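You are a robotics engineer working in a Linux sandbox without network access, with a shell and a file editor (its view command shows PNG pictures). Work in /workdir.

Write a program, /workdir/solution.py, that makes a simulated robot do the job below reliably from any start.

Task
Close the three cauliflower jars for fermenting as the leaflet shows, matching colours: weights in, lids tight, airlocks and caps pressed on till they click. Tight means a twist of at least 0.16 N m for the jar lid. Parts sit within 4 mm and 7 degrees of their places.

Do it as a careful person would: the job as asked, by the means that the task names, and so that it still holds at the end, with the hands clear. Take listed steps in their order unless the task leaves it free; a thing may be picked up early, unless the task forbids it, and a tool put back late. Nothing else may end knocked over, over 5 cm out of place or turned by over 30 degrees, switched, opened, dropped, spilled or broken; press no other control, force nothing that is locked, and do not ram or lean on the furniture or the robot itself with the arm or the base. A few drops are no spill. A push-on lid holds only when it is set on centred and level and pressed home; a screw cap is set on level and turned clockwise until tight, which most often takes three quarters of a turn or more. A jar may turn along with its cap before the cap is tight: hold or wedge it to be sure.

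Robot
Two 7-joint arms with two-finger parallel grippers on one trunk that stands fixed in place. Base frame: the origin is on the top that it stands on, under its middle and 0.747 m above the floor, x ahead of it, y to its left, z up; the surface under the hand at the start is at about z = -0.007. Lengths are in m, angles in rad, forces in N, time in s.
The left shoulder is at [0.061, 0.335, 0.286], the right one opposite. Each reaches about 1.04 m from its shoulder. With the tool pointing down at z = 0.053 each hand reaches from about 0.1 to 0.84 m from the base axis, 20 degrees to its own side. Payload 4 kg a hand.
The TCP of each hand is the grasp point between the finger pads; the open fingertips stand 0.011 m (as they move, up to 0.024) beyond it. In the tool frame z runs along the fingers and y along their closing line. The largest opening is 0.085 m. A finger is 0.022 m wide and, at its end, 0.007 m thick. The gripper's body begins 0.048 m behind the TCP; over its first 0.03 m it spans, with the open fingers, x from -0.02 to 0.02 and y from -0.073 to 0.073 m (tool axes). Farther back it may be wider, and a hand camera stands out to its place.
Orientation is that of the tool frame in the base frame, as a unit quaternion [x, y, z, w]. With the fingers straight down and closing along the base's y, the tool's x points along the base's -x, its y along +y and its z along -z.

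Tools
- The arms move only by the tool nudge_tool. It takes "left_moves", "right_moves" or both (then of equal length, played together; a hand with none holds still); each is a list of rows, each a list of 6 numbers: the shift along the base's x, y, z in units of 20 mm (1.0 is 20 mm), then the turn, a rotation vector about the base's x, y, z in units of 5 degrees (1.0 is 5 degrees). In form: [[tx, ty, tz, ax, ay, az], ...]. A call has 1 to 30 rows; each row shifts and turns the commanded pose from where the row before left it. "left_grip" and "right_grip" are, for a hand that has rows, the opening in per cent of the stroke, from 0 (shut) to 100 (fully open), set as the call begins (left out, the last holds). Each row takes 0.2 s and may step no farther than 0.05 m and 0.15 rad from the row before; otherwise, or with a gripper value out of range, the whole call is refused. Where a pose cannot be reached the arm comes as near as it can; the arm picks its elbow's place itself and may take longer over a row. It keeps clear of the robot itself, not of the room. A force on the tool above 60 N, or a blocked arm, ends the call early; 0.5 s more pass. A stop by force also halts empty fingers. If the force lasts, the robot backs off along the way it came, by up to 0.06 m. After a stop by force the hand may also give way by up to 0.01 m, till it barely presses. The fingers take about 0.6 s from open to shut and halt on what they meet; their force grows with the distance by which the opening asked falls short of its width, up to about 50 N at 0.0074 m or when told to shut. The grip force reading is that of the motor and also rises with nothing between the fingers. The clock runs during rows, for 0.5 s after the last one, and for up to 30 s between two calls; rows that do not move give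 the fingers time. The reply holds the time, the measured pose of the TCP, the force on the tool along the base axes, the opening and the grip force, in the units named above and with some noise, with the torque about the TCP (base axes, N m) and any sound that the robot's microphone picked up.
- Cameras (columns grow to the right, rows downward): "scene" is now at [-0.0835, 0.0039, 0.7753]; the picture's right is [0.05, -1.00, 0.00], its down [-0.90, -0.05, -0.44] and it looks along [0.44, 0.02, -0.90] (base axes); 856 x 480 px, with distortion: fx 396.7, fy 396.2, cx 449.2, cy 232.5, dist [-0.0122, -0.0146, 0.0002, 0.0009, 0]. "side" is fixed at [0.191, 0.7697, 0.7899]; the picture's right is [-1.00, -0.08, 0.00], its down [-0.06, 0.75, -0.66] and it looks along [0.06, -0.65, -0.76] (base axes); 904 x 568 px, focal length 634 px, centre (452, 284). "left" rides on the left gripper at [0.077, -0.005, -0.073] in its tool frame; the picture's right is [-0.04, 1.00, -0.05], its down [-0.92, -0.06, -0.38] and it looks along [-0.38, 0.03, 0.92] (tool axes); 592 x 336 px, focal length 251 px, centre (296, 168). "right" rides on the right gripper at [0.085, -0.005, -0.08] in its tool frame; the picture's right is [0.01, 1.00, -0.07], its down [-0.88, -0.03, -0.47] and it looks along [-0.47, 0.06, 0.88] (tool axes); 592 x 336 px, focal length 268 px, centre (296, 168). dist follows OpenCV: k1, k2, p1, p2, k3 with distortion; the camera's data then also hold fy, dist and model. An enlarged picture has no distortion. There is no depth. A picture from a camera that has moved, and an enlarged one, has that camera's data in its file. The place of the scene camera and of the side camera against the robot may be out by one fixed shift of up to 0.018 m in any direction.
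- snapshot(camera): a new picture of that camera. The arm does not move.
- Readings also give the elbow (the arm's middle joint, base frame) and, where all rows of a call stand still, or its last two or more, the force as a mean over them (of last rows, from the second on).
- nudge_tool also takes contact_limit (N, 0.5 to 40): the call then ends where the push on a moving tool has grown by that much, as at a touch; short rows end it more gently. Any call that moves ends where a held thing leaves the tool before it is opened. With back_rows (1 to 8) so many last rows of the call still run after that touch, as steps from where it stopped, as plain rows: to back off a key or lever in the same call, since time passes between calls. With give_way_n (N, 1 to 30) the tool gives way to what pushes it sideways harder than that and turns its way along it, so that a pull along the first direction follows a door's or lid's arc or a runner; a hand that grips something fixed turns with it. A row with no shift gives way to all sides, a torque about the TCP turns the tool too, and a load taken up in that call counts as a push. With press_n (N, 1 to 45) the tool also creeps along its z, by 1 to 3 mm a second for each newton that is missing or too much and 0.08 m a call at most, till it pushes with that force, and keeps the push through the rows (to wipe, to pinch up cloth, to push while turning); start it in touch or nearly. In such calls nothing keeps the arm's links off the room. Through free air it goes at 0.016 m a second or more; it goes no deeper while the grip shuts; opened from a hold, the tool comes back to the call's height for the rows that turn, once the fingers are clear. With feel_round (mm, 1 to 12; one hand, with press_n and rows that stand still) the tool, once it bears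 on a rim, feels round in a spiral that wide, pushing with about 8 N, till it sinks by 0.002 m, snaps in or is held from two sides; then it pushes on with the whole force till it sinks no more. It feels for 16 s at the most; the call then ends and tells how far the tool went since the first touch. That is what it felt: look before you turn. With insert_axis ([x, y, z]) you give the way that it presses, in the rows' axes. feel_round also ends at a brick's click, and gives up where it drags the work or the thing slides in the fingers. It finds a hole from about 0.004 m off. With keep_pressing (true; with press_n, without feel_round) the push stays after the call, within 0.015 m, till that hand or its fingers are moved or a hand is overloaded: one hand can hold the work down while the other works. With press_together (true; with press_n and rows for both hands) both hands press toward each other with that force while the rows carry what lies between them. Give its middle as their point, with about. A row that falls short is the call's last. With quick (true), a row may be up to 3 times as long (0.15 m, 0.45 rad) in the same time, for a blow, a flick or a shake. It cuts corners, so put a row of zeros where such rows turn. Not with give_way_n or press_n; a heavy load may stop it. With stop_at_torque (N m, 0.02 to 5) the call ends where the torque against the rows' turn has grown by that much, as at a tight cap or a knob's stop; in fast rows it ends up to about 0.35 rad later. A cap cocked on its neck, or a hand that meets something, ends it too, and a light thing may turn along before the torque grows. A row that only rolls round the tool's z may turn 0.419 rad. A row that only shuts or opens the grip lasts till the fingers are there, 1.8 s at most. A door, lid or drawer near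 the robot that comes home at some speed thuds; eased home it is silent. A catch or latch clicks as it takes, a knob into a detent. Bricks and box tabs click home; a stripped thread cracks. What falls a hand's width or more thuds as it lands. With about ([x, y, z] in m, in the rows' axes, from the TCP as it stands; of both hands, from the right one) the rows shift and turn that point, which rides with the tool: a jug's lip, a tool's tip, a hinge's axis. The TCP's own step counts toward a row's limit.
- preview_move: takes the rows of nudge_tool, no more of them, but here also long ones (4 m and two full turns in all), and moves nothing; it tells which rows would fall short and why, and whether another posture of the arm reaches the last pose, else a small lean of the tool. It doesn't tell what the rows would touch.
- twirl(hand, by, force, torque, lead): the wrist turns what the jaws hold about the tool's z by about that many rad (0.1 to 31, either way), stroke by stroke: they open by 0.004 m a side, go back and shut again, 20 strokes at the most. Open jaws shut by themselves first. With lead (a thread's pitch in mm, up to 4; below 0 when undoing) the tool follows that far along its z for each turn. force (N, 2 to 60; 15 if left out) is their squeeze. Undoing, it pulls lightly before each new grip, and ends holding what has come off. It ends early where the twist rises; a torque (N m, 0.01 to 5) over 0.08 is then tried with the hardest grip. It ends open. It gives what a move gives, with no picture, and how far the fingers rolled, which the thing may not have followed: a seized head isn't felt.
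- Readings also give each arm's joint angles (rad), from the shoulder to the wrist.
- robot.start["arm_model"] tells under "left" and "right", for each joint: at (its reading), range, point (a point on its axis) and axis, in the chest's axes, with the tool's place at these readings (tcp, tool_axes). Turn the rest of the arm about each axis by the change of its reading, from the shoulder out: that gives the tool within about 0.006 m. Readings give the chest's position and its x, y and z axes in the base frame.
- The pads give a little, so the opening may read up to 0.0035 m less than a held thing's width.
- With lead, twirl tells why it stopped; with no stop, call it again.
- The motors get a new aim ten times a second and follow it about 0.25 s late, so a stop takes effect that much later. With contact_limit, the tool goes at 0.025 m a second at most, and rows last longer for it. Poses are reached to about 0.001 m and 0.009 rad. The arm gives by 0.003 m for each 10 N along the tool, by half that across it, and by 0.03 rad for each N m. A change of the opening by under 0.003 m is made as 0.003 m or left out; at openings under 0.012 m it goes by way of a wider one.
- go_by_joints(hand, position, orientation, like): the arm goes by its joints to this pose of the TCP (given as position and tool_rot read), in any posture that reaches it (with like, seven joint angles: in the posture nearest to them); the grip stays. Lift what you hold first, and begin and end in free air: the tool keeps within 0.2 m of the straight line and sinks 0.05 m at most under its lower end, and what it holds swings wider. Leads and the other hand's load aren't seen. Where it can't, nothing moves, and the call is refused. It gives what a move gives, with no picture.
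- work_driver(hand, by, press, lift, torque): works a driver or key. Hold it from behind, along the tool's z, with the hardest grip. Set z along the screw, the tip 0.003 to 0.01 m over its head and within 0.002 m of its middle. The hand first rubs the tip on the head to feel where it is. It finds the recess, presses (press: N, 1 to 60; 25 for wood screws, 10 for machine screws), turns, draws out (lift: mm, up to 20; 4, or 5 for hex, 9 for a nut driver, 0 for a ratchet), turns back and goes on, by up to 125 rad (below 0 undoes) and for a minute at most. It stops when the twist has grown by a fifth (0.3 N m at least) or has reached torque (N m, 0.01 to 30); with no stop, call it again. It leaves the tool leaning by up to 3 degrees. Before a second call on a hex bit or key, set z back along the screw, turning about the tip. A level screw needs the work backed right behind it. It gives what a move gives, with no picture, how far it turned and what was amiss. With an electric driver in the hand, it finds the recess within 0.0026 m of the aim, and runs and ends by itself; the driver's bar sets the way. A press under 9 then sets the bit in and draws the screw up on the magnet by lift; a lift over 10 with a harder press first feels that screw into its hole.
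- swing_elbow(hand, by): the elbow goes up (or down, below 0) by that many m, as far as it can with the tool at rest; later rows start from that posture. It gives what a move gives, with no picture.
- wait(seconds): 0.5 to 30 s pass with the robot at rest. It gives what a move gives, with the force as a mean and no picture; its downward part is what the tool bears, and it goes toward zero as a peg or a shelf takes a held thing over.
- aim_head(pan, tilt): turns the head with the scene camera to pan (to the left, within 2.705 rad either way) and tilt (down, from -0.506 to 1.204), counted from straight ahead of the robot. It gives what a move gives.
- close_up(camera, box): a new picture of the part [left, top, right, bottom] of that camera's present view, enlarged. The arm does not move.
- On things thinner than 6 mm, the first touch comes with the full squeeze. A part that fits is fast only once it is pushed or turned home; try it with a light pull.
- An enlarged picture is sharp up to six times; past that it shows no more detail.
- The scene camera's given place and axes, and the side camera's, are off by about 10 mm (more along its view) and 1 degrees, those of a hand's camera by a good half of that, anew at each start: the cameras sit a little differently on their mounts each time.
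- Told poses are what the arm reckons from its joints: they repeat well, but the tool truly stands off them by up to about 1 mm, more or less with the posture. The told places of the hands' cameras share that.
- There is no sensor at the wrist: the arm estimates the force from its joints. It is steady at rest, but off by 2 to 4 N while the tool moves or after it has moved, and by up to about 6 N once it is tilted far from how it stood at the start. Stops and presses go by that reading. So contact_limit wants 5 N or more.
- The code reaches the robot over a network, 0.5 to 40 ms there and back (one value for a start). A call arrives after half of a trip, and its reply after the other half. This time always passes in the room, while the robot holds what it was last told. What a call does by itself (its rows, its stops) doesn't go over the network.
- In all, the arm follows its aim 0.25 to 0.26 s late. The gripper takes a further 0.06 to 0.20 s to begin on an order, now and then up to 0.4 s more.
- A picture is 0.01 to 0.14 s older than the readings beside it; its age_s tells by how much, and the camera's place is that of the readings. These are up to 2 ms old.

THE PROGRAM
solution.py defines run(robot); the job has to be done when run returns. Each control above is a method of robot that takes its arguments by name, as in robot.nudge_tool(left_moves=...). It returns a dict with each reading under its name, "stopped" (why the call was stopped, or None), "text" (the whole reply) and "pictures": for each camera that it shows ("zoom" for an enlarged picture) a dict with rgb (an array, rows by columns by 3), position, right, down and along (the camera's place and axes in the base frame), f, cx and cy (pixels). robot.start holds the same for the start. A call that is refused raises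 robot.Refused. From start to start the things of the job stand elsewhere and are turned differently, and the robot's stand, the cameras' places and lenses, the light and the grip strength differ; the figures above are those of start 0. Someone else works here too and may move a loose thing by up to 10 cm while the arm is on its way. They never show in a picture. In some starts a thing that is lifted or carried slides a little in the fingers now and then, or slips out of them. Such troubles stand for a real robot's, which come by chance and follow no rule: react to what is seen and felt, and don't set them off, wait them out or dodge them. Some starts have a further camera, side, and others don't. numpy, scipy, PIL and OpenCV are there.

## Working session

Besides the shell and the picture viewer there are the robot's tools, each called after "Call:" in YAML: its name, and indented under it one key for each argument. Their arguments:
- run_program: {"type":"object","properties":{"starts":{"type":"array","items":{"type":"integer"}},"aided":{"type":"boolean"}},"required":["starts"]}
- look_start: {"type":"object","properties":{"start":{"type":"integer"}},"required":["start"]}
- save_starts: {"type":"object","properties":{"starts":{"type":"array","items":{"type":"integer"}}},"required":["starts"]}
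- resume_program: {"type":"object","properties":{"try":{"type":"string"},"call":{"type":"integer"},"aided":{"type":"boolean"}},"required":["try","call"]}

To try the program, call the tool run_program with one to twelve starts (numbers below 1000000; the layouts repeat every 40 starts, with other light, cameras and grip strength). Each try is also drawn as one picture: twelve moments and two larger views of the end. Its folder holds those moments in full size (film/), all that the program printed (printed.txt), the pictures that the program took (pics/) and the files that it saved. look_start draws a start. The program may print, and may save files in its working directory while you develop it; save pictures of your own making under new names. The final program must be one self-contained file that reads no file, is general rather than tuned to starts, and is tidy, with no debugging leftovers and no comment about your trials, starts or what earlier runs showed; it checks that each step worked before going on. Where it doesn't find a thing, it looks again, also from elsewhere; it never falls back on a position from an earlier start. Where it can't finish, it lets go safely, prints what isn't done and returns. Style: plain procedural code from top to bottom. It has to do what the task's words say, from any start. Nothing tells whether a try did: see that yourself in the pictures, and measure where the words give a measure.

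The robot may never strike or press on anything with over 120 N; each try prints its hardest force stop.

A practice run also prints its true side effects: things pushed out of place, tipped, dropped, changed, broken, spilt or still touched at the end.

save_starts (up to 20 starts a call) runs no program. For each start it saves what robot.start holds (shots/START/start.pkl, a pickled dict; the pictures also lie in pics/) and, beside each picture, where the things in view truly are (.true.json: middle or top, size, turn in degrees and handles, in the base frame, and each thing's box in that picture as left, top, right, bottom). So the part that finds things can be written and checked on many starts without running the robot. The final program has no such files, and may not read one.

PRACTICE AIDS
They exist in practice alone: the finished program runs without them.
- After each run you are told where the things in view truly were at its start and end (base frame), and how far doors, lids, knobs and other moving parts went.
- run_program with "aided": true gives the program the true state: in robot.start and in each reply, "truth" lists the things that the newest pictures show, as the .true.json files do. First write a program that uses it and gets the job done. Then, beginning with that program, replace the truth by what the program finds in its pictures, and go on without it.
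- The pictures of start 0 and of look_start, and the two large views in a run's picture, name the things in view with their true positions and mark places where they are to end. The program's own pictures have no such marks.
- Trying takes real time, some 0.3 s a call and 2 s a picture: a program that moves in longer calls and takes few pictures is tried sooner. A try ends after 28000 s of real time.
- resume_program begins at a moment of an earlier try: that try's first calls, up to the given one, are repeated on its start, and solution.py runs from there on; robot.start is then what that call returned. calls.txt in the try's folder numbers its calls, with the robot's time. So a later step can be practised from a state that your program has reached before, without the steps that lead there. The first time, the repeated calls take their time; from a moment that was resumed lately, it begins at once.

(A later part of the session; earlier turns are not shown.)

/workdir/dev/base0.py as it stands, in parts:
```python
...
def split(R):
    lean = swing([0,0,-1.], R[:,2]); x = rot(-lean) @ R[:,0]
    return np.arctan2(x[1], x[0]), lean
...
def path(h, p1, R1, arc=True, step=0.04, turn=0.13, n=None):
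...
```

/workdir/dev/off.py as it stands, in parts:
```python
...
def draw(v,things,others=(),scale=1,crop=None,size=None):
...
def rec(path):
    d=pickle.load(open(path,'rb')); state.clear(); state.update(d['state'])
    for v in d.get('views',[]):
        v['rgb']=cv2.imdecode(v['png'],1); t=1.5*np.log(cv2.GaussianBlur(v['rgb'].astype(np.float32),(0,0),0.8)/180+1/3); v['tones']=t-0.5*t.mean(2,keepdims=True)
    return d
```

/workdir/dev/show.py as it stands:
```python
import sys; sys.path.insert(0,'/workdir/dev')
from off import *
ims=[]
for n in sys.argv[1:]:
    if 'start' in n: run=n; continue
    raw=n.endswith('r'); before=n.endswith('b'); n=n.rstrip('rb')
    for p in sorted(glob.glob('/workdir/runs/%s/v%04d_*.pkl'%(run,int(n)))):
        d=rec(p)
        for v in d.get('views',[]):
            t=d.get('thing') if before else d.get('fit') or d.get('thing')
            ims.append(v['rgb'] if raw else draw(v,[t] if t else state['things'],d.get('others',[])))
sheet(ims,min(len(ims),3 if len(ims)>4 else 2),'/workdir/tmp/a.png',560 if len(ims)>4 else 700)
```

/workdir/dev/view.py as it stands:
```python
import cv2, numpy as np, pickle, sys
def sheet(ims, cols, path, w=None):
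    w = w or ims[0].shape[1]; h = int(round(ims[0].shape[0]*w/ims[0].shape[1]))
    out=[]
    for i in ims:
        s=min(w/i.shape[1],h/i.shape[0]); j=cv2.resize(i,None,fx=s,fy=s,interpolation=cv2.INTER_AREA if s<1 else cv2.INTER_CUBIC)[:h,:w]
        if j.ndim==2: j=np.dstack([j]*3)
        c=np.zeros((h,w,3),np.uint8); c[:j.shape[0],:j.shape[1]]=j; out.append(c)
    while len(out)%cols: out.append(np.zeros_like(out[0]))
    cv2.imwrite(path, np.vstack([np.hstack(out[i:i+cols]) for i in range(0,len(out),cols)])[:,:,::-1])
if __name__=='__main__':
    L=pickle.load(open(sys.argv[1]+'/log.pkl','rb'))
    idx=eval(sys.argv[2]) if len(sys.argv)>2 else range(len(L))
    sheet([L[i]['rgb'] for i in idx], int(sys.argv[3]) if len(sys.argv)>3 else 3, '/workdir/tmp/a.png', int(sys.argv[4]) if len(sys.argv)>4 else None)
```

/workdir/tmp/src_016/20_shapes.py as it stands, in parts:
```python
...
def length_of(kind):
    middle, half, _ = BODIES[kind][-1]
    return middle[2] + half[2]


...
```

Call:
run_program:
  starts: [13,14,16,17,18,19]
  aided: true

```text
start 13: the program ran to its end; ended at 1379 s after 691 calls; force stops 0; side effects: none; picture: runs/017_start13/film.png
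truly, at the start (base frame, m): jar holder middle [0.3, 0.053, 0.012], turned -85.0 degrees; turmeric cauliflower jar middle [0.363, 0.365, 0.057], turned -30.0 degrees; pickle weight middle [0.174, 0.482, 0.004], turned 12.0 degrees; beet cauliflower jar middle [0.358, 0.472, 0.057], turned 82.0 degrees; pickle weight middle [0.266, 0.375, 0.012], turned -4.0 degrees; chilli cauliflower jar middle [0.37, 0.258, 0.057], turned 71.0 degrees; pickle weight middle [0.232, 0.313, 0.012], turned 149.0 degrees; jar lid middle [0.353, -0.305, 0.017], turned -130.0 degrees; airlock middle [0.214, -0.075, 0.009], turned -163.0 degrees; airlock cap middle [0.228, -0.17, 0.008], turned 67.0 degrees; jar lid middle [0.335, -0.22, 0.017], turned 82.0 degrees; airlock middle [0.517, 0.044, 0.009], turned 56.0 degrees; airlock cap middle [0.259, -0.214, 0.008], turned 51.0 degrees; jar lid middle [0.406, -0.173, 0.017], turned -179.0 degrees; airlock middle [0.51, -0.298, 0.009], turned 150.0 degrees; airlock cap middle [0.297, -0.15, 0.008], turned -18.0 degrees
truly, at the end (base frame, m): jar holder middle [0.301, 0.054, 0.012], turned -90.0 degrees; turmeric cauliflower jar middle [0.299, 0.143, 0.063], turned 0.0 degrees; pickle weight middle [0.298, 0.143, 0.107], turned -100.0 degrees; beet cauliflower jar middle [0.269, 0.302, 0.031], turned 57.0 degrees; pickle weight middle [0.302, -0.033, 0.107], turned -151.0 degrees; chilli cauliflower jar middle [0.301, -0.034, 0.063], turned -1.0 degrees; pickle weight middle [0.075, 0.238, 0.004], turned 167.0 degrees; jar lid middle [0.299, 0.143, 0.118], turned 118.0 degrees; airlock middle [0.299, 0.143, 0.156], turned -145.0 degrees; airlock cap middle [0.299, 0.143, 0.188], turned 139.0 degrees; jar lid middle [0.319, -0.233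, 0.017], turned 73.0 degrees; airlock middle [0.517, 0.044, 0.009], turned 56.0 degrees; airlock cap middle [0.259, -0.214, 0.008], turned 51.0 degrees; jar lid middle [0.301, -0.034, 0.118], turned 3.0 degrees; airlock middle [0.301, -0.034, 0.156], turned -26.0 degrees; airlock cap middle [0.301, -0.034, 0.188], turned 104.0 degrees
The yellow jar's step 'jar': forced drop.
The purple jar's step 'jar': forced drop.
The purple jar's step 'jar': a finger has met something.
The purple jar's step 'jar': a finger has met something.
The purple jar's step 'jar': the jar isn't where it should be.
The purple jar's step 'jar': the jar isn't where it should be.
The red jar's step 'jar': forced drop.
The yellow jar's step 'weight': forced drop.
The red jar's step 'weight': forced drop.
The red jar's step 'lid': forced drop.
The yellow jar's step 'airlock': forced drop.
The red jar's step 'airlock': forced drop.
The red jar's step 'cap': forced drop.
The yellow jar: closed
The purple jar: not done: jar, weight, lid, airlock, cap
The red jar: closed

start 14: the program ran to its end; ended at 1801 s after 885 calls; force stops 2, the hardest at 104 N; side effects: none; picture: runs/017_start14/film.png
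truly, at the start (base frame, m): jar holder middle [0.243, 0.009, 0.015], turned 170.0 degrees; turmeric cauliflower jar middle [0.314, 0.295, 0.06], turned -96.0 degrees; pickle weight middle [0.137, -0.168, 0.015], turned -98.0 degrees; beet cauliflower jar middle [0.28, 0.181, 0.06], turned -139.0 degrees; pickle weight middle [0.18, 0.351, 0.015], turned 173.0 degrees; chilli cauliflower jar middle [0.281, 0.397, 0.06], turned 27.0 degrees; pickle weight middle [0.161, -0.294, 0.015], turned 172.0 degrees; jar lid middle [0.268, -0.192, 0.02], turned 174.0 degrees; airlock middle [0.317, -0.271, 0.02], turned -31.0 degrees; airlock cap middle [0.188, 0.407, 0.011], turned 151.0 degrees; jar lid middle [0.235, -0.364, 0.02], turned 62.0 degrees; airlock middle [0.358, -0.143, 0.017], turned 28.0 degrees; airlock cap middle [0.168, -0.35, 0.011], turned 136.0 degrees; jar lid middle [0.237, -0.269, 0.02], turned -8.0 degrees; airlock middle [0.415, -0.334, 0.012], turned -170.0 degrees; airlock cap middle [0.197, 0.293, 0.011], turned 80.0 degrees
truly, at the end (base frame, m): jar holder middle [0.243, 0.009, 0.015], turned 170.0 degrees; turmeric cauliflower jar middle [0.329, -0.006, 0.066], turned -101.0 degrees; pickle weight middle [0.244, 0.009, 0.11], turned -107.0 degrees; beet cauliflower jar middle [0.243, 0.009, 0.066], turned -101.0 degrees; pickle weight middle [0.329, -0.007, 0.11], turned 164.0 degrees; chilli cauliflower jar middle [0.156, 0.025, 0.066], turned -103.0 degrees; pickle weight middle [0.155, 0.025, 0.11], turned 24.0 degrees; jar lid middle [0.329, -0.006, 0.122], turned 5.0 degrees; airlock middle [0.329, -0.006, 0.159], turned 138.0 degrees; airlock cap middle [0.329, -0.006, 0.191], turned -119.0 degrees; jar lid middle [0.243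, 0.009, 0.122], turned -88.0 degrees; airlock middle [0.471, 0.135, 0.015], turned -91.0 degrees; airlock cap middle [0.168, -0.35, 0.011], turned 136.0 degrees; jar lid middle [0.156, 0.025, 0.122], turned -84.0 degrees; airlock middle [0.156, 0.025, 0.159], turned 160.0 degrees; airlock cap middle [0.156, 0.025, 0.191], turned 48.0 degrees
The red jar's step 'jar': forced drop.
The purple jar's step 'weight': forced drop.
The red jar's step 'weight': forced drop.
The purple jar's step 'lid': forced drop.
The yellow jar's step 'airlock': forced drop.
The purple jar's step 'airlock': forced drop.
The purple jar's step 'airlock': stopped in row 5 (left hand): the force on the tool passed its limit at 104 N (the readings are from after the stop); the commanded pose is now the measured one.
The purple jar's step 'airlock': it isn't to be seen.
The purple jar's step 'airlock': stopped in row 5 (left hand): the force on the tool passed its limit at 60 N (the readings are from after the stop); the commanded pose is now the measured one.
The purple jar's step 'airlock': it isn't to be seen.
The red jar's step 'airlock': the airlock isn't where it should be.
The red jar's step 'airlock': the airlock isn't where it should be.
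The yellow jar's step 'cap': forced drop.
The yellow jar: closed
The purple jar: not done: airlock, cap
The red jar: closed

start 16: the program ran to its end; ended at 2379 s after 1248 calls; force stops 0; side effects: jars cap red on the floor; picture: runs/017_start16/film.png
truly, at the start (base frame, m): jar holder middle [0.335, -0.016, 0.018], turned 165.0 degrees; turmeric cauliflower jar middle [0.349, 0.243, 0.063], turned -161.0 degrees; pickle weight middle [0.208, -0.266, 0.018], turned -82.0 degrees; beet cauliflower jar middle [0.219, 0.197, 0.063], turned -91.0 degrees; pickle weight middle [0.307, 0.333, 0.018], turned 90.0 degrees; chilli cauliflower jar middle [0.391, 0.318, 0.063], turned -40.0 degrees; pickle weight middle [0.281, 0.105, 0.018], turned -127.0 degrees; jar lid middle [0.29, -0.257, 0.023], turned -101.0 degrees; airlock middle [0.565, -0.171, 0.015], turned 25.0 degrees; airlock cap middle [0.222, -0.188, 0.006], turned -15.0 degrees; jar lid middle [0.354, -0.311, 0.023], turned 177.0 degrees; airlock middle [0.393, -0.349, 0.023], turned 111.0 degrees; airlock cap middle [0.218, -0.405, 0.014], turned -94.0 degrees; jar lid middle [0.342, -0.424, 0.023], turned -71.0 degrees; airlock middle [0.28, -0.365, 0.023], turned 30.0 degrees; airlock cap middle [0.228, 0.317, 0.014], turned 128.0 degrees
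truly, at the end (base frame, m): jar holder middle [0.335, -0.016, 0.018], turned 165.0 degrees; turmeric cauliflower jar middle [0.42, -0.04, 0.069], turned -106.0 degrees; pickle weight middle [0.25, 0.007, 0.113], turned -157.0 degrees; beet cauliflower jar middle [0.335, -0.016, 0.069], turned -16.0 degrees; pickle weight middle [0.42, -0.039, 0.113], turned 49.0 degrees; chilli cauliflower jar middle [0.25, 0.008, 0.069], turned 163.0 degrees; pickle weight middle [0.335, -0.015, 0.113], turned 62.0 degrees; jar lid middle [0.42, -0.04, 0.125], turned 109.0 degrees; airlock middle [0.42, -0.04, 0.162], turned -119.0 degrees; airlock cap middle [0.42, -0.04, 0.194], turned -30.0 degrees; jar lid middle [0.335, -0.016, 0.125], turned 78.0 degrees; airlock middle [0.335, -0.016, 0.162], turned 165.0 degrees; airlock cap middle [0.227, -0.108, 0.006], turned -179.0 degrees; jar lid middle [0.25, 0.008, 0.125], turned -156.0 degrees; airlock middle [0.25, 0.008, 0.162], turned -6.0 degrees; airlock cap middle [0.691, -0.465, -0.721], turned -75.0 degrees
The yellow jar's step 'jar': forced drop.
The red jar's step 'jar': forced drop.
The yellow jar's step 'weight': forced drop.
The yellow jar's step 'weight': the weight isn't where it should be.
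The yellow jar's step 'weight': the fingers have missed it.
The red jar's step 'weight': forced drop.
The purple jar's step 'lid': forced drop.
The yellow jar's step 'airlock': forced drop.
The red jar's step 'airlock': forced drop.
The yellow jar's step 'cap': forced drop.
The yellow jar's step 'cap': it lies askew in the fingers.
The purple jar's step 'cap': forced drop.
The purple jar's step 'cap': the cap isn't where it should be.
The purple jar's step 'cap': it doesn't go in.
The purple jar's step 'cap': it doesn't go in.
The purple jar's step 'cap': it doesn't go in.
The red jar's step 'cap': forced drop.
The red jar's step 'cap': there is no room for the fingers.
The red jar's step 'cap': it isn't to be seen.
The red jar's step 'cap': there is no room for the fingers.
The red jar's step 'cap': it isn't to be seen.
The yellow jar: closed
The purple jar: not done: cap
The red jar: not done: cap

start 17: the program ran to its end; ended at 861 s after 489 calls; force stops 0; side effects: jars weight1 is still touched; jars board a is still touched; picture: runs/017_start17/film.png
truly, at the start (base frame, m): jar holder middle [0.304, 0.075, 0.01], turned 154.0 degrees; turmeric cauliflower jar middle [0.424, 0.362, 0.055], turned -59.0 degrees; pickle weight middle [0.228, -0.24, 0.01], turned -8.0 degrees; beet cauliflower jar middle [0.438, 0.253, 0.055], turned -96.0 degrees; pickle weight middle [0.274, 0.485, 0.01], turned 21.0 degrees; chilli cauliflower jar middle [0.415, 0.467, 0.055], turned 98.0 degrees; pickle weight middle [0.365, 0.303, 0.01], turned 49.0 degrees; jar lid middle [0.303, -0.326, 0.016], turned 168.0 degrees; airlock middle [0.453, -0.077, 0.008], turned -23.0 degrees; airlock cap middle [0.28, 0.275, 0.007], turned -83.0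 degrees; jar lid middle [0.291, -0.221, 0.016], turned -29.0 degrees; airlock middle [0.391, -0.205, 0.016], turned -102.0 degrees; airlock cap middle [0.21, -0.312, 0.007], turned -165.0 degrees; jar lid middle [0.3, -0.139, 0.016], turned 51.0 degrees; airlock middle [0.511, -0.26, 0.008], turned -141.0 degrees; airlock cap middle [0.219, -0.104, 0.004], turned 113.0 degrees
truly, at the end (base frame, m): jar holder middle [0.303, 0.074, 0.01], turned 154.0 degrees; turmeric cauliflower jar middle [0.383, 0.034, 0.061], turned 154.0 degrees; pickle weight middle [0.382, 0.033, 0.105], turned 9.0 degrees; beet cauliflower jar middle [0.305, 0.075, 0.061], turned -26.0 degrees; pickle weight middle [0.404, 0.171, 0.171], turned -69.0 degrees; chilli cauliflower jar middle [0.225, 0.114, 0.061], turned -116.0 degrees; pickle weight middle [0.305, 0.074, 0.105], turned 10.0 degrees; jar lid middle [0.303, -0.326, 0.016], turned 168.0 degrees; airlock middle [0.453, -0.077, 0.008], turned -23.0 degrees; airlock cap middle [0.28, 0.276, 0.007], turned -83.0 degrees; jar lid middle [0.291, -0.221, 0.016], turned -29.0 degrees; airlock middle [0.391, -0.205, 0.016], turned -102.0 degrees; airlock cap middle [0.21, -0.312, 0.007], turned -165.0 degrees; jar lid middle [0.3, -0.139, 0.016], turned 51.0 degrees; airlock middle [0.511, -0.26, 0.008], turned -141.0 degrees; airlock cap middle [0.219, -0.104, 0.004], turned 113.0 degrees
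The yellow jar's step 'jar': forced drop.
The purple jar's step 'jar': it doesn't go in.
The red jar's step 'jar': forced drop.
The red jar's step 'jar': the holder isn't where it should be.
The yellow jar's step 'weight': forced drop.
The purple jar's step 'weight': forced drop.
The red jar's step 'weight': forced drop.
The red jar's step 'weight': it found no way there; nothing moved.
The red jar's step 'weight': stopped in row 6 (left hand): the arm was blocked (hand on something outside); the commanded pose is now the measured one.
The red jar's step 'weight': stopped in row 6 (left hand): the arm was blocked (hand on something outside); the commanded pose is now the measured one.
The red jar's step 'weight': stopped in row 6 (left hand): the arm was blocked (hand on something outside); the commanded pose is now the measured one.
Stopped: stopped in row 6 (left hand): the arm was blocked (hand on something outside); the commanded pose is now the measured one.
The yellow jar: not done: lid, airlock, cap
The purple jar: not done: lid, airlock, cap
The red jar: not done: weight, lid, airlock, cap

start 18: the program ran to its end; ended at 1702 s after 805 calls; force stops 2, the hardest at 69 N; side effects: jars jar yellow was dropped, not set down; jars jar purple was dropped, not set down; jars jar red was dropped, not set down; picture: runs/017_start18/film.png
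truly, at the start (base frame, m): jar holder middle [0.351, 0.011, 0.016], turned 21.0 degrees; turmeric cauliflower jar middle [0.208, 0.385, 0.061], turned 10.0 degrees; pickle weight middle [0.222, 0.186, 0.013], turned -167.0 degrees; beet cauliflower jar middle [0.378, 0.221, 0.061], turned 12.0 degrees; pickle weight middle [0.246, -0.344, 0.016], turned 156.0 degrees; chilli cauliflower jar middle [0.363, 0.344, 0.061], turned 122.0 degrees; pickle weight middle [0.194, 0.274, 0.016], turned 22.0 degrees; jar lid middle [0.329, -0.261, 0.022], turned 165.0 degrees; airlock middle [0.409, -0.099, 0.014], turned 63.0 degrees; airlock cap middle [0.225, -0.275, 0.013], turned 95.0 degrees; jar lid middle [0.309, -0.371, 0.022], turned 56.0 degrees; airlock middle [0.437, -0.272, 0.022], turned -179.0 degrees; airlock cap middle [0.292, 0.276, 0.013], turned 53.0 degrees; jar lid middle [0.329, -0.192, 0.022], turned 48.0 degrees; airlock middle [0.513, -0.345, 0.014], turned -175.0 degrees; airlock cap middle [0.208, -0.124, 0.009], turned -7.0 degrees
truly, at the end (base frame, m): 
The yellow jar's step 'jar': forced drop.
The purple jar's step 'jar': forced drop.
The red jar's step 'jar': forced drop.
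The red jar's step 'jar': a finger has met something.
The red jar's step 'jar': there is no room for the fingers.
The red jar's step 'jar': there is no room for the fingers.
The red jar's step 'jar': there is no room for the fingers.
The purple jar's step 'weight': forced drop.
The purple jar's step 'lid': stopped (right hand): the held thing left the tool; the commanded pose is now the measured one.
The purple jar's step 'lid': the lid isn't where it should be.
The yellow jar's step 'airlock': forced drop.
The yellow jar's step 'airlock': the airlock isn't where it should be.
The purple jar's step 'airlock': forced drop.
The purple jar's step 'airlock': the airlock isn't where it should be.
The purple jar's step 'airlock': the airlock isn't where it should be.
The purple jar's step 'airlock': stopped (right hand): the force on the tool passed its limit at 62 N (the readings are from after the stop); the commanded pose is now the measured one.
The purple jar's step 'airlock': stopped (right hand): the force on the tool passed its limit at 69 N (the readings are from after the stop); the commanded pose is now the measured one.
The yellow jar's step 'cap': forced drop.
The yellow jar's step 'cap': the cap isn't where it should be.
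The yellow jar: closed
The purple jar: not done: airlock, cap
The red jar: not done: jar, weight, lid, airlock, cap

start 19: the program ran to its end; ended at 1929 s after 1004 calls; force stops 0; side effects: none; picture: runs/017_start19/film.png
truly, at the start (base frame, m): jar holder middle [0.321, -0.021, 0.014], turned -147.0 degrees; turmeric cauliflower jar middle [0.416, 0.321, 0.059], turned -108.0 degrees; pickle weight middle [0.242, -0.401, 0.014], turned 151.0 degrees; beet cauliflower jar middle [0.413, 0.154, 0.059], turned 164.0 degrees; pickle weight middle [0.235, 0.269, 0.014], turned 30.0 degrees; chilli cauliflower jar middle [0.249, 0.354, 0.059], turned -154.0 degrees; pickle weight middle [0.246, -0.275, 0.014], turned -173.0 degrees; jar lid middle [0.335, -0.439, 0.019], turned -37.0 degrees; airlock middle [0.544, -0.28, 0.011], turned 165.0 degrees; airlock cap middle [0.316, 0.238, 0.01], turned 149.0 degrees; jar lid middle [0.35, -0.228, 0.019], turned 128.0 degrees; airlock middle [0.371, -0.326, 0.019], turned 97.0 degrees; airlock cap middle [0.33, 0.34, 0.01], turned 146.0 degrees; jar lid middle [0.298, -0.357, 0.019], turned 126.0 degrees; airlock middle [0.42, -0.383, 0.019], turned 119.0 degrees; airlock cap middle [0.238, -0.328, 0.01], turned 124.0 degrees
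truly, at the end (base frame, m): jar holder middle [0.32, -0.021, 0.014], turned -147.0 degrees; turmeric cauliflower jar middle [0.394, 0.026, 0.065], turned -147.0 degrees; pickle weight middle [0.393, 0.027, 0.109], turned -112.0 degrees; beet cauliflower jar middle [0.319, -0.021, 0.065], turned 122.0 degrees; pickle weight middle [0.245, -0.068, 0.109], turned -18.0 degrees; chilli cauliflower jar middle [0.245, -0.068, 0.065], turned 32.0 degrees; pickle weight middle [0.32, -0.02, 0.109], turned -106.0 degrees; jar lid middle [0.394, 0.026, 0.12], turned 169.0 degrees; airlock middle [0.394, 0.026, 0.158], turned 16.0 degrees; airlock cap middle [0.394, 0.026, 0.19], turned 104.0 degrees; jar lid middle [0.319, -0.021, 0.12], turned -21.0 degrees; airlock middle [0.319, -0.021, 0.158], turned -111.0 degrees; airlock cap middle [0.319, -0.021, 0.19], turned 89.0 degrees; jar lid middle [0.245, -0.068, 0.12], turned -2.0 degrees; airlock middle [0.245, -0.068, 0.158], turned -135.0 degrees; airlock cap middle [0.245, -0.068, 0.19], turned 163.0 degrees
The yellow jar's step 'jar': forced drop.
The purple jar's step 'jar': forced drop.
The red jar's step 'jar': forced drop.
The red jar's step 'jar': the other hand can't get round it.
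The red jar's step 'jar': the arm falls short.
The yellow jar's step 'weight': forced drop.
The purple jar's step 'weight': forced drop.
The red jar's step 'weight': forced drop.
The red jar's step 'weight': the fingers have missed it.
The yellow jar's step 'lid': forced drop.
The red jar's step 'lid': forced drop.
The yellow jar's step 'airlock': the fingers have missed it.
The yellow jar's step 'airlock': forced drop.
The yellow jar's step 'cap': forced drop.
The yellow jar: closed
The purple jar: closed
The red jar: closed
```

```bash
cd /workdir; grep -hE "FELL|GONE|DROP" runs/017*/out.txt | awk '/DROP/{m=$4; next} {print m, $0; m="-"}' | sed -E 's/ +/ /g; s/ [0-9]+\.[0-9] FELL//' | sort -k3,3 -s | cut -c1-110
```

```text
mid 485 airlock [ 354. -128. 17.] m0.64 t92/90 e[-0.4 1.3 1.2]
lift 554 airlock [ 557. -221. 28.] m0.80 t180/180 e[-1.1 0.4 1.1]
mid 460 airlock [ 466. -319. 12.] m0.56 t90/90 e[0.4 0.9 0.4]
mid 546 airlock [477. 135. 15.] m0.16 t37/90 e[-7.2 12.1 3.5]
- 624 airlock [473. 135. 15.] m0.15 t20/90 e[-5.1 -4.2 -8. ]
- 721 airlock [471. 135. 15.] m0.13 t83/90 e[-2.1 -2.6 -0.9]
mid 567 airlock [ 463. -175. 15.] m0.64 t90/90 e[ 0.7 -0.3 1.2]
mid 672 airlock [143. -61. 15.] m0.68 t91/90 e[ 1.5 -0.6 0.3]
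above 531 airlock [409. -99. 14.] m0.14 t110/90 e[ 3.8 -8.3 -12.9]
mid 630 airlock [409. -99. 14.] m0.17 t68/90 e[ 3.3 -7.3 -9.5]
above 735 airlock [389. 102. 11.] m0.64 t91/90 e[-0.3 0.5 -1.1]
mid 649 cap [ 284. -112. 8.] m0.92 t178/180 e[-1.1 1.1 2.9]
mid 810 cap [308. 441. 8.] m0.95 t166/163 e[-0.3 0.8 0.1]
above 743 cap [ 254. -170. 6.] m0.96 t176/180 e[ 1.5 -1. 1.5]
mid 846 cap [ 218. -405. 14.] m0.37 t113/0 e[-1.2 4.4 9.8]
above 1124 cap [ 691. -465. -721.] m0.23 t104/90 e[-10. 3.3 0.2]
- 1198 cap [ 691. -465. -721.] m0.22 t102/90 e[-8.9 -2.9 5.8]
mid 764 cap [ 225. -275. 13.] m0.29 t66/0 e[-13.9 5.3 2.2]
lift 916 cap [314. 227. 10.] m0.95 t173/0 e[ 0. 1.2 -0.9]
lift 97 jar [361. 364. 57.] m0.70 t0/0 e[ 0.1 -0.5 -0.5]
mid 149 jar [268. 302. 31.] m0.48 t88/90 e[-0.5 0.4 -0.4]
lift 243 jar [371. 254. 57.] m0.60 t0/0 e[-0.1 0.3 -1.8]
lift 132 jar [280. 398. 60.] m0.66 t0/0 e[ 0.2 0.3 -0.4]
mid 100 jar [408. 33. 56.] m0.57 t59/59 e[ 0.4 -0.4 1.4]
mid 192 jar [340. 213. 37.] m0.45 t89/90 e[1. 0.2 0.3]
mid 99 jar [317. 166. 37.] m0.56 t72/70 e[-0.5 0.7 3. ]
above 267 jar [233. 109. 66.] m0.59 t40/40 e[-0.3 0.8 1.8]
mid 99 jar [292. 119. 27.] m0.48 t89/90 e[0.9 0.4 0.1]
mid 164 jar [399. 139. 27.] m0.48 t90/90 e[ 1. 1.3 -0.6]
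mid 244 jar [434. 280. 35.] m0.37 t90/90 e[ 1.8 1.4 -0.1]
above 99 jar [411. 10. 59.] m0.48 t73/73 e[ 0.6 -0.3 1.2]
lift 166 jar [474. 132. 48.] m0.51 t59/58 e[-0.5 0. 1. ]
mid 248 jar [199. 167. 30.] m0.44 t90/90 e[ 0.7 0.8 -0.6]
lift 425 lid [ 406. -174. 17.] m0.94 t180/0 e[ -0.5 0.3 -11.6]
mid 375 lid [ 229. -168. 20.] m0.92 t179/0 e[ 1.3 0.4 -12.8]
above 480 lid [ 220. -150. 15.] m0.95 t179/0 e[ 0.9 -1. -12.6]
- 434 lid [ 309. -371. 22.] m0.27 t112/0 e[-5.8 -2.3 -1.6]
lift 555 lid [ 335. -439. 19.] m0.95 t178/0 e[ -0.3 -0.2 -13.5]
lift 637 lid [ 297. -358. 19.] m0.94 t177/0 e[ -0.8 -0.8 -13.5]
mid 294 weight [263. 242. 12.] m0.94 t178/0 e[ -0.6 -0.6 -10.7]
mid 345 weight [ 75. 238. 4.] m0.85 t179/0 e[ -0.3 -0.2 -10.8]
mid 221 weight [ 265. -240. 16.] m0.93 t135/134 e[0.5 0.5 1.1]
above 288 weight [191. 119. 8.] m0.93 t134/134 e[-0. 0.2 -0.1]
lift 261 weight [307. 335. 18.] m0.96 t174/0 e[ -0. -0.5 -11.4]
above 385 weight [ 200. -190. 10.] m0.96 t179/176 e[ 0.7 -0.4 -0.1]
lift 349 weight [367. 303. 10.] m0.96 t175/0 e[-0.6 0.8 -9.1]
above 408 weight [412. 181. 4.] m0.91 t135/134 e[-0.3 0.8 1.1]
lift 462 weight [412. 181. 4.] m0.95 t180/134 e[-10.4 -1.3 -2. ]
lift 344 weight [222. 185. 13.] m0.77 t172/18 e[-3.8 -2.6 -5.8]
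mid 356 weight [ 326. -115. 6.] m0.96 t177/0 e[ -0.4 -0.4 -12.1]
lift 410 weight [233. 268. 14.] m0.94 t173/0 e[ -0.9 0.8 -14.8]
lift 465 weight [178. 249. 6.] m0.94 t161/0 e[ -1.8 0.9 -12.6]
```

```bash
cd /workdir && awk '$1>=515 && $1<=556' runs/017_start14/out.txt | cut -c1-220; awk '$1>=545 && $1<=552' runs/017_start14/all.txt | cut -c1-200; awk '$1>=721 && $1<=770' runs/017_start14/out.txt | cut -c1-220; python3 dev/show.py 017_start14 546
```

```text
 518 1060.6    DROP mid from [359.7 -95.6 310.7]
 519 1061.7       nudge_tool right  [362.2 -31.7 374. ] F [-0.7 -0.7 -0.2] w 0.0352  heard: thud
 521 1063.7 TROUBLE airlock purple forced drop ['fit_part', 'fetch', 'hand_over', 'travel', '_drop']
 546 1117.2    FELL airlock [477. 135.  15.] m0.16 t37/90 e[-7.2 12.1  3.5]
 546 1117.2 PART airlock purple cpu 52
 546 1117.2    grasp left upright at [475.4 171.6  43.8] lean 63 open 0.047 cost 25.1 cpu 3.4
 549 1133.1       nudge_tool left  [476.6 170.8 240.4] F [-1.1  1.4  3.3] w 0.0467 stopped in row 5 (left hand): the force on the tool passed its limit at 104 N (the readings are from after the stop); the commanded pose 
 549 1133.1 TROUBLE airlock purple stopped in row 5 (left hand): the force on the tool passed its limit at 104 N (the readings are from after the stop); the commanded pose is now the measured one ['fit_part', 'fetch', 'p
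545 1117.2 nudge left [-0.4 -0.3 -0.2 -0.2 -0.3  0. ] {'left_grip': 99.99999999999999} -> [399.  135.4 300.3] F [-2.2 -0.1  0.2] w 0.0848 j3 0.026 
547 1124.6 nudge left [ 0.   0.  13.1  0.   0.   0. ] {} -> [399.3 135.5 312.9] F [0.4 0.5 0.5] w 0.0848 j3 0.028 
548 1131.7 go_by left [0. 0. 0. 0. 0. 0.] {} -> [475.5 171.9 352.2] F [-1.   2.9  0.7] w 0.0848 j3 -0.021 
549 1133.1 nudge left [  -0.1   -0.3 -232.7    0.1    0.2   -0.2] {'left_grip': 55.29411764705882} -> [476.6 170.8 240.4] F [-1.1  1.4  3.3] w 0.0467 j3 -0.143 stopped in row 5 (left hand): the force 
550 1134.4 nudge left [  0.    0.  111.5   0.    0.    0. ] {} -> [475.2 171.4 352.7] F [-1.8  1.3  1.5] w 0.0467 j3 -0.201 
551 1141.2 go_by left [0. 0. 0. 0. 0. 0.] {} -> [400.  171.1 324. ] F [ 0.5 -0.1  1.5] w 0.0467 j3 0.016 
552 1142.4 nudge left [  0.   -0.3 -24.    0.    0.3  -0. ] {'left_grip': 99.99999999999999} -> [399.6 170.7 299.6] F [0.1 1.1 0.1] w 0.0848 j3 0.016 
 721 1518.2    FELL airlock [471. 135.  15.] m0.13 t83/90 e[-2.1 -2.6 -0.9]
 721 1518.2 PART airlock red cpu 105
 721 1518.2    grasp right across at [ 420.9 -272.8   29.2] lean 0 open 0.047 cost 0.2 cpu 0.1
 725 1537.0    check FAILED airlock m0.72 t90/90 e[-21.1 -48.4  -0.5]
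 725 1537.0 TROUBLE airlock red the airlock isn't where it should be ['fit_part', 'fetch', 'pick', 'take', 'check']
 738 1560.6    found airlock red m0.49 t89/90 e[ 0.6 -0.4 -0. ]; missing []
 738 1560.6 PART airlock red cpu 109
 738 1560.6    grasp right across at [ 442.2 -224.9   29.6] lean 0 open 0.047 cost 0.3 cpu 0.1
 741 1578.7    check airlock d [-0.5  1.   0. ] m0.73 t89/90 e[ 0.1  0.6 -0. ]
 747 1588.1    hold airlock d [ 0.  -0.   0.1] [-0.  0.  0.] m0.73 t45/45 e[0.2 0.9 0.7] w 0.0304
 751 1593.6    hold airlock d [-0.  -0.2  0.1] [-0.  0.  0.] m0.74 t45/45 e[0.4 1.1 0.6] w 0.0304
 763 1611.7    hold airlock d [-0.5 -0.1  1.7] [-0.2 -1.2 -0.3] m0.77 t1/0 e[ 0.2  0.6 -0.5] w 0.0304
 764 1611.7    check lid d [ 1.4  0.1 -0. ] m0.88 t0/0 e[ 0.4  0.1 -1.7]
 770 1620.0       nudge_tool left 22 [156.3  25.1 193.9] F [-3.   6.1 21.8] w 0.0304 
```

View /workdir/tmp/a.png

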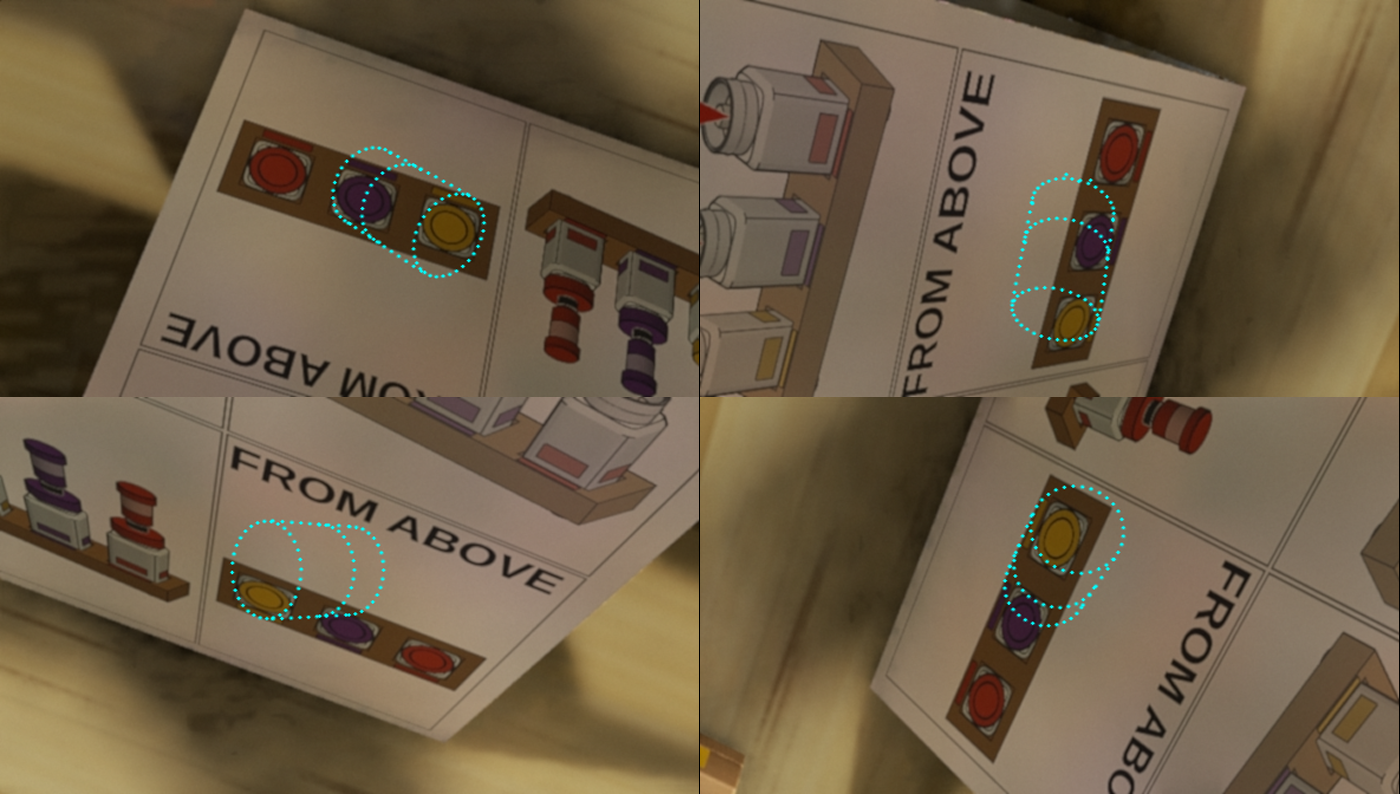

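```bash
cd /workdir && f(){ echo "== $1"; awk -v a=$2 -v b=$3 '$1>=a && $1<=b' runs/017_start$1/out.txt | grep -v PART | sed -E 's/ +/ /g' | cut -c1-190; }; f 13 149 215; f 17 130 175; f 17 267 300; f 17 440 490; f 18 244 260; f 18 395 434; f 18 630 735; f 19 248 320; f 19 465 490; f 19 675 700
```

```text
== 13
 149 304.8 FELL jar [268. 302. 31.] m0.48 t88/90 e[-0.5 0.4 -0.4]
 149 304.8 grasp left across at [292.5 285.4 42.2] lean 23 open 0.074 cost 27.9 cpu 0.1
 152 317.7 check jar d [-1.5 0.5 0. ] m0.58 t88/90 e[-2. 0.8 -0.4]
 153 321.0 TROUBLE jar purple a finger has met something ['fit_part', 'fetch', 'pick', 'take']
 166 348.3 found missing []
 166 348.3 grasp left across at [292.3 285.8 41.3] lean 23 open 0.074 cost 24.8 cpu 0.1
 169 360.3 check jar d [ 2.3 -2.4 0. ] m0.46 t85/90 e[ 1.7 -1.6 -0. ]
 172 361.8 check jar d [-1.2 -2.2 -0. ] m0.40 t85/90 e[ 0.5 -3.8 -0. ]
 174 366.1 TROUBLE jar purple a finger has met something ['fit_part', 'fetch', 'pick', 'take']
 187 393.7 found weight None m0.82 t0/0 e[ 0.3 -0.2 0.6]; missing []
 187 393.7 grasp left to move at [255.3 307.2 44.2] lean 12 open 0.074 cost 26.0 cpu 0.1
 190 406.4 check FAILED jar m0.37 t79/90 e[-5.2 -0.3 -2.5]
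 190 406.4 TROUBLE jar purple the jar isn't where it should be ['fit_part', 'fetch', 'pick', 'take', 'check']
 203 433.2 found missing []
 203 433.2 grasp left to move at [257.9 309. 43. ] lean 11 open 0.074 cost 26.2 cpu 0.1
 206 445.2 check FAILED jar m0.41 t84/90 e[-2.4 1.5 -2.5]
 206 445.2 TROUBLE jar purple the jar isn't where it should be ['fit_part', 'fetch', 'pick', 'take', 'check']
 206 445.2 grasp left upright at [368.7 258. 77. ] lean 0 open 0.074 cost 0.0 cpu 0.0
 210 448.3 check jar d [ 0.5 -1.9 0. ] m0.61 t0/0 e[ 0.2 -1.9 0.6]
== 17
 133 278.7 check jar d [ 0.4 -9.2 0. ] m0.47 t11/17 e[-1.3 -4.8 0.3]
 135 279.4 check jar d [ 0.2 -1. 0. ] m0.50 t11/17 e[-1.1 -5.8 0.3]
 142 290.4 hold jar d [-27.7 1.9 1.6] [ -0.9 -27.1 -0.5] m0.50 t27/4 e[-3. -1.5 -6. ] w 0.0593
 143 290.4 check holder d [-1.2 0. 0. ] m0.86 t0/0 e[-0.3 0.8 0.4]
 151 301.1 hold jar d [-0.2 -0.1 -0.2] [ 0. -0. -0.1] m0.50 t0/28 e[-0.6 -3.1 -6.3] w 0.0593
 152 301.1 check holder d [ 0. -0.2 0. ] m0.79 t0/0 e[-0.2 0.6 0.4]
 157 306.0 hold jar d [ 0.2 0. -0. ] [ 0. 0. -0.1] m0.48 t0/29 e[-0.1 -2.2 -6.3] w 0.0593
 158 306.0 check holder d [ 0.2 -0.3 0. ] m0.79 t0/0 e[-0. 0.3 0.4]
 166 313.4 hold jar d [ 0.2 -0.1 -0. ] [ 0. -0. -0.1] m0.49 t0/28 e[-0.2 -3.1 -5.2] w 0.0588
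 167 313.4 check holder d [-0. -0.1 0. ] m0.78 t0/0 e[-0. 0.2 0.4]
 175 320.8 hold jar d [0.1 0.1 0.1] [ 0. -0. -0.] m0.49 t0/28 e[-0.1 -2.7 -6.2] w 0.0588
== 17
 267 473.3 FELL jar [233. 109. 66.] m0.59 t40/40 e[-0.3 0.8 1.8]
 267 473.3 grasp left upright at [242.3 104.9 87.8] lean 13 open 0.074 cost 1.6 cpu 0.1
 270 494.0 check jar d [-0. 0.1 0. ] m0.64 t40/40 e[-0.3 0.9 1.8]
 278 513.2 hold jar d [ 1.6 -0.3 -0.6] [0.8 2.3 0.4] m0.53 t2/0 e[-0.2 -0.4 1. ] w 0.058
 279 513.2 check FAILED holder m0.93 t0/0 e[-0.4 0.8 0.4]
 279 513.2 TROUBLE jar red the holder isn't where it should be ['fit_part', 'set_on', 'aim', 'check']
 298 546.8 found missing []
 298 546.8 grasp left upright at [161. 21.6 66.8] lean 0 open 0.074 cost 0.1 cpu 0.0
== 17
 462 810.9 FELL weight [412. 181. 4.] m0.95 t180/134 e[-10.4 -1.3 -2. ]
 462 810.9 grasp left across at [401.5 179.6 25.9] lean 0 open 0.054 cost 0.2 cpu 0.0
 465 823.0 check weight d [-0.9 -1.2 0. ] m0.94 t180/134 e[-11.3 -2.5 -2. ]
 471 837.3 hold weight d [ 4.6 -1. -5.4] [ -0.5 -26.5 0.2] m0.91 t114/90 e[-0.3 6.3 0.5] w 0.038
 472 837.3 REFUSED go_by_joints it found no way there; nothing moved
 474 839.5 REFUSED go_by_joints it found no way there; nothing moved
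 474 839.5 TROUBLE weight red it found no way there; nothing moved ['fit_part', 'fetch', 'hand_over', 'travel', 'go_to', 'call']
 476 841.6 REFUSED go_by_joints it found no way there; nothing moved
 480 846.8 nudge_tool left [419. 161.1 160.1] F [-4.7 2.1 -2.5] w 0.038 stopped in row 6 (left hand): the arm was blocked (hand on something outside); the commanded pose is now the measured 
 483 852.0 nudge_tool left [417.8 163.3 174.1] F [-3.2 0. -6.9] w 0.038 stopped in row 6 (left hand): the arm was blocked (hand on something outside); the commanded pose is now the measured 
 486 856.3 nudge_tool left [402. 178.2 162.1] F [-4.2 0.4 -5.1] w 0.038 stopped in row 6 (left hand): the arm was blocked (hand on something outside); the commanded pose is now the measured 
 489 860.6 nudge_tool left [402.8 193.2 161.3] F [-4.6 0.8 -3.8] w 0.038 stopped in row 6 (left hand): the arm was blocked (hand on something outside); the commanded pose is now the measured
 489 860.6 END cpu 51
== 18
 244 509.6 FELL jar [434. 280. 35.] m0.37 t90/90 e[ 1.8 1.4 -0.1]
 244 509.6 grasp left to move at [427.7 292.7 47.5] lean 22 open 0.074 cost 6.5 cpu 0.1
 247 523.6 check jar d [-0.2 -0.7 0. ] m0.44 t90/90 e[ 1.6 0.7 -0.1]
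 250 528.3 TROUBLE jar red a finger has met something ['fit_part', 'fetch', 'pick', 'take']
== 18
 398 790.4 check lid d [-0.9 -0.4 0. ] m0.86 t0/0 e[-61.2 171.9 106.4]
 402 840.7 twirl right [269.3 -20.2 132.4] F [ 0.8 -0.9 1.7] w 0.0697 the twist at the wrist rose to the torque asked for fingers rolled: 9.233 strokes: 5
 402 840.7 grasp right upright at [ 309.2 -371.3 30. ] lean 0 open 0.071 cost 0.1 cpu 0.1
 406 847.5 check lid d [-0.4 0.1 0. ] m0.74 t0/0 e[-0.2 -0.2 -0.6]
 410 855.2 go_by_joints right [ 365.1 -280.4 198. ] F [ 1.2 -1.3 2.1] w 0.0 stopped (right hand): the held thing left the tool; the commanded pose is now the measured one heard: thud stopped
 410 855.2 TROUBLE lid purple stopped (right hand): the held thing left the tool; the commanded pose is now the measured one ['fit_part', 'set_on', 'travel', 'go_to']
 434 897.8 FELL lid [ 309. -371. 22.] m0.27 t112/0 e[-5.8 -2.3 -1.6]
 434 897.8 grasp right across at [ 309.2 -357.6 31.8] lean 23 open 0.071 cost 1.3 cpu 0.0
== 18
 630 1321.8 FELL airlock [409. -99. 14.] m0.17 t68/90 e[ 3.3 -7.3 -9.5]
 630 1321.8 grasp right across at [ 412.2 -111.7 25.3] lean 11 open 0.047 cost 1.7 cpu 0.2
 633 1328.1 check FAILED airlock m0.17 t68/90 e[ 3.3 -7.3 -9.5]
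 633 1328.1 TROUBLE airlock purple the airlock isn't where it should be ['fit_part', 'fetch', 'pick', 'take', 'check']
 646 1351.7 found missing [('airlock', ['purple'])]
 659 1387.9 found airlock purple m0.37 t28/90 e[-174.5 305. 38. ]; missing []
 659 1387.9 grasp left upright at [236.2 190.3 81.2] lean 28 open 0.047 cost 0.6 cpu 0.2
 662 1397.6 check FAILED airlock m0.37 t28/90 e[-174.5 305. 38. ]
 662 1397.6 TROUBLE airlock purple the airlock isn't where it should be ['fit_part', 'fetch', 'pick', 'take', 'check']
 675 1421.3 found missing [('airlock', ['purple'])]
 687 1445.7 found missing [('airlock', ['purple'])]
 699 1471.6 found missing [('airlock', ['purple'])]
 712 1509.4 found airlock purple m0.50 t88/90 e[-415.1 -233.5 -10.6]; missing []
 712 1509.4 grasp right across at [ 14.3 -512.9 28.8] lean 15 open 0.047 cost 6.5 cpu 0.2
 713 1524.8 go_by_joints right [ 106. -518.5 262.1] F [1.2 5.5 2.1] w 0.0851 stopped (right hand): the force on the tool passed its limit at 62 N (the readings are from after the stop); the 
 713 1524.8 TROUBLE airlock purple stopped (right hand): the force on the tool passed its limit at 62 N (the readings are from after the stop); the commanded pose is now the measured one ['f
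 725 1549.1 found missing []
 725 1549.1 grasp right to move at [ 21.9 -511.9 19.1] lean 15 open 0.085 cost 9.6 cpu 0.2
 726 1557.9 go_by_joints right [ 150. -505. 258.9] F [-0.2 -0.4 0.8] w 0.0851 stopped (right hand): the force on the tool passed its limit at 69 N (the readings are from after the stop); the
 726 1557.9 TROUBLE airlock purple stopped (right hand): the force on the tool passed its limit at 69 N (the readings are from after the stop); the commanded pose is now the measured one ['f
 726 1557.9 grasp right upright at [ 227.6 -273.9 33.8] lean 14 open 0.054 cost 0.8 cpu 0.1
 729 1563.3 check cap d [-0.3 -0.6 0. ] m0.87 t0/0 e[-0.5 -0.2 -0.6]
== 19
 248 507.8 FELL jar [199. 167. 30.] m0.44 t90/90 e[ 0.7 0.8 -0.6]
 248 507.8 grasp left across at [198. 139.8 41.6] lean 24 open 0.074 cost 1.7 cpu 0.0
 251 519.0 check jar d [-0.4 -0.6 0. ] m0.58 t90/90 e[ 0.3 0.2 -0.6]
 256 531.3 hold jar d [-8.3 0.2 -4.1] [ 0.1 19. 0.7] m0.72 t70/51 e[ 0.1 -11.7 -7.6] w 0.0581
 260 537.1 hold jar d [-0. -0.1 -0.1] [-0. -0. 0.] m0.72 t70/51 e[ -0.4 -11.8 -7.7] w 0.0581
 264 543.8 TROUBLE jar red the other hand can't get round it ['fit_part', 'fetch', 'hand_over']
 289 594.4 found missing []
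 289 594.4 grasp left across at [276.4 107.2 46.2] lean 0 open 0.074 cost 0.3 cpu 0.0
 292 612.2 check jar d [1.9 5.9 0. ] m0.51 t92/90 e[2.6 8.3 6.8]
 294 613.1 check jar d [ 1. -0. 0.] m0.51 t92/90 e[3.6 8.3 6.8]
 301 624.2 hold jar d [-10.7 -0.1 11.7] [ 0.9 -4.8 -0. ] m0.70 t41/43 e[-0.2 -0.4 0.4] w 0.0581
 305 628.9 hold jar d [0.1 0.1 0. ] [-0. 0. -0.] m0.69 t41/43 e[-0.6 -0.5 0.4] w 0.0581
 313 647.1 hold jar d [ 0.2 -1.3 -3.3] [ 1.5 -1.8 0.5] m0.64 t2/2 e[2.2 1. 5.2] w 0.0589
 314 647.1 check holder d [ 0. -0.2 0. ] m0.94 t0/0 e[-0.1 -0.5 -0.7]
 319 655.3 grasp right upright at [ 248.6 -272.6 40.3] lean 14 open 0.031 cost 0.8 cpu 0.1
== 19
 465 903.7 FELL weight [178. 249. 6.] m0.94 t161/0 e[ -1.8 0.9 -12.6]
 465 903.7 grasp left to move at [186.8 249.1 30.7] lean 21 open 0.031 cost 1.7 cpu 0.1
 468 912.1 check weight d [2.2 1.5 0. ] m0.42 t19/0 e[2.2 1.5 0. ]
 470 912.9 check weight d [ 0.2 -0.6 0. ] m0.44 t19/0 e[2.4 0.9 0. ]
 474 919.2 TROUBLE weight red the fingers have missed it ['fit_part', 'fetch', 'pick', 'take']
 487 944.5 found missing []
 487 944.5 grasp left to move at [177.3 247.1 32.7] lean 21 open 0.031 cost 2.3 cpu 0.1
 490 955.8 check weight d [ 0. -1.1 0. ] m0.77 t0/0 e[-0.1 -0.4 -0.7]
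== 19
 684 1406.1 found airlock yellow m0.40 t90/90 e[-0.1 0.6 -1. ]; missing []
 684 1406.1 grasp right across at [ 546.2 -177. 27.6] lean 0 open 0.047 cost 0.2 cpu 0.1
 687 1421.6 check airlock d [-0.5 -0.5 0. ] m0.76 t90/90 e[-0.7 0.1 -1. ]
 693 1436.7 hold airlock d [-0.3 -0.3 -0.2] [-0. 0. 0.] m0.74 t45/46 e[-0. 1.1 -0.2] w 0.0305
 697 1442.5 hold airlock d [ 0.1 -0.1 -0.1] [-0. -0. 0.] m0.74 t45/46 e[-0.8 0.7 -0.2] w 0.0305
```

```bash
cd /workdir && cat > dev/near.py <<'E'
import sys; sys.path.insert(0,'/workdir/dev')
from off import *
ims=[]
for a in sys.argv[1:]:
    raw=a.endswith('r'); run,n,*ks=a.rstrip('r').split(':')
    d=rec(glob.glob('/workdir/runs/*_start%s/v%04d_near.pkl'%(run,int(n)))[0])
    for k in ks or range(4):
        v=d['views'][int(k)]; t=d['fit']
        ims.append(draw(v,[] if raw else [t],[],crop=d['target']['centre'],size=0.045+length_of(t['kind'])))
sheet(ims,4,'/workdir/tmp/a.png',380)
E
python3 dev/near.py 13:649:0r 14:810:1r 16:743:2r 16:385:0r 13:149:0:1r 19:248:0:1r 13:149:0:1 19:248:0:1
```

```text
(no output)
```

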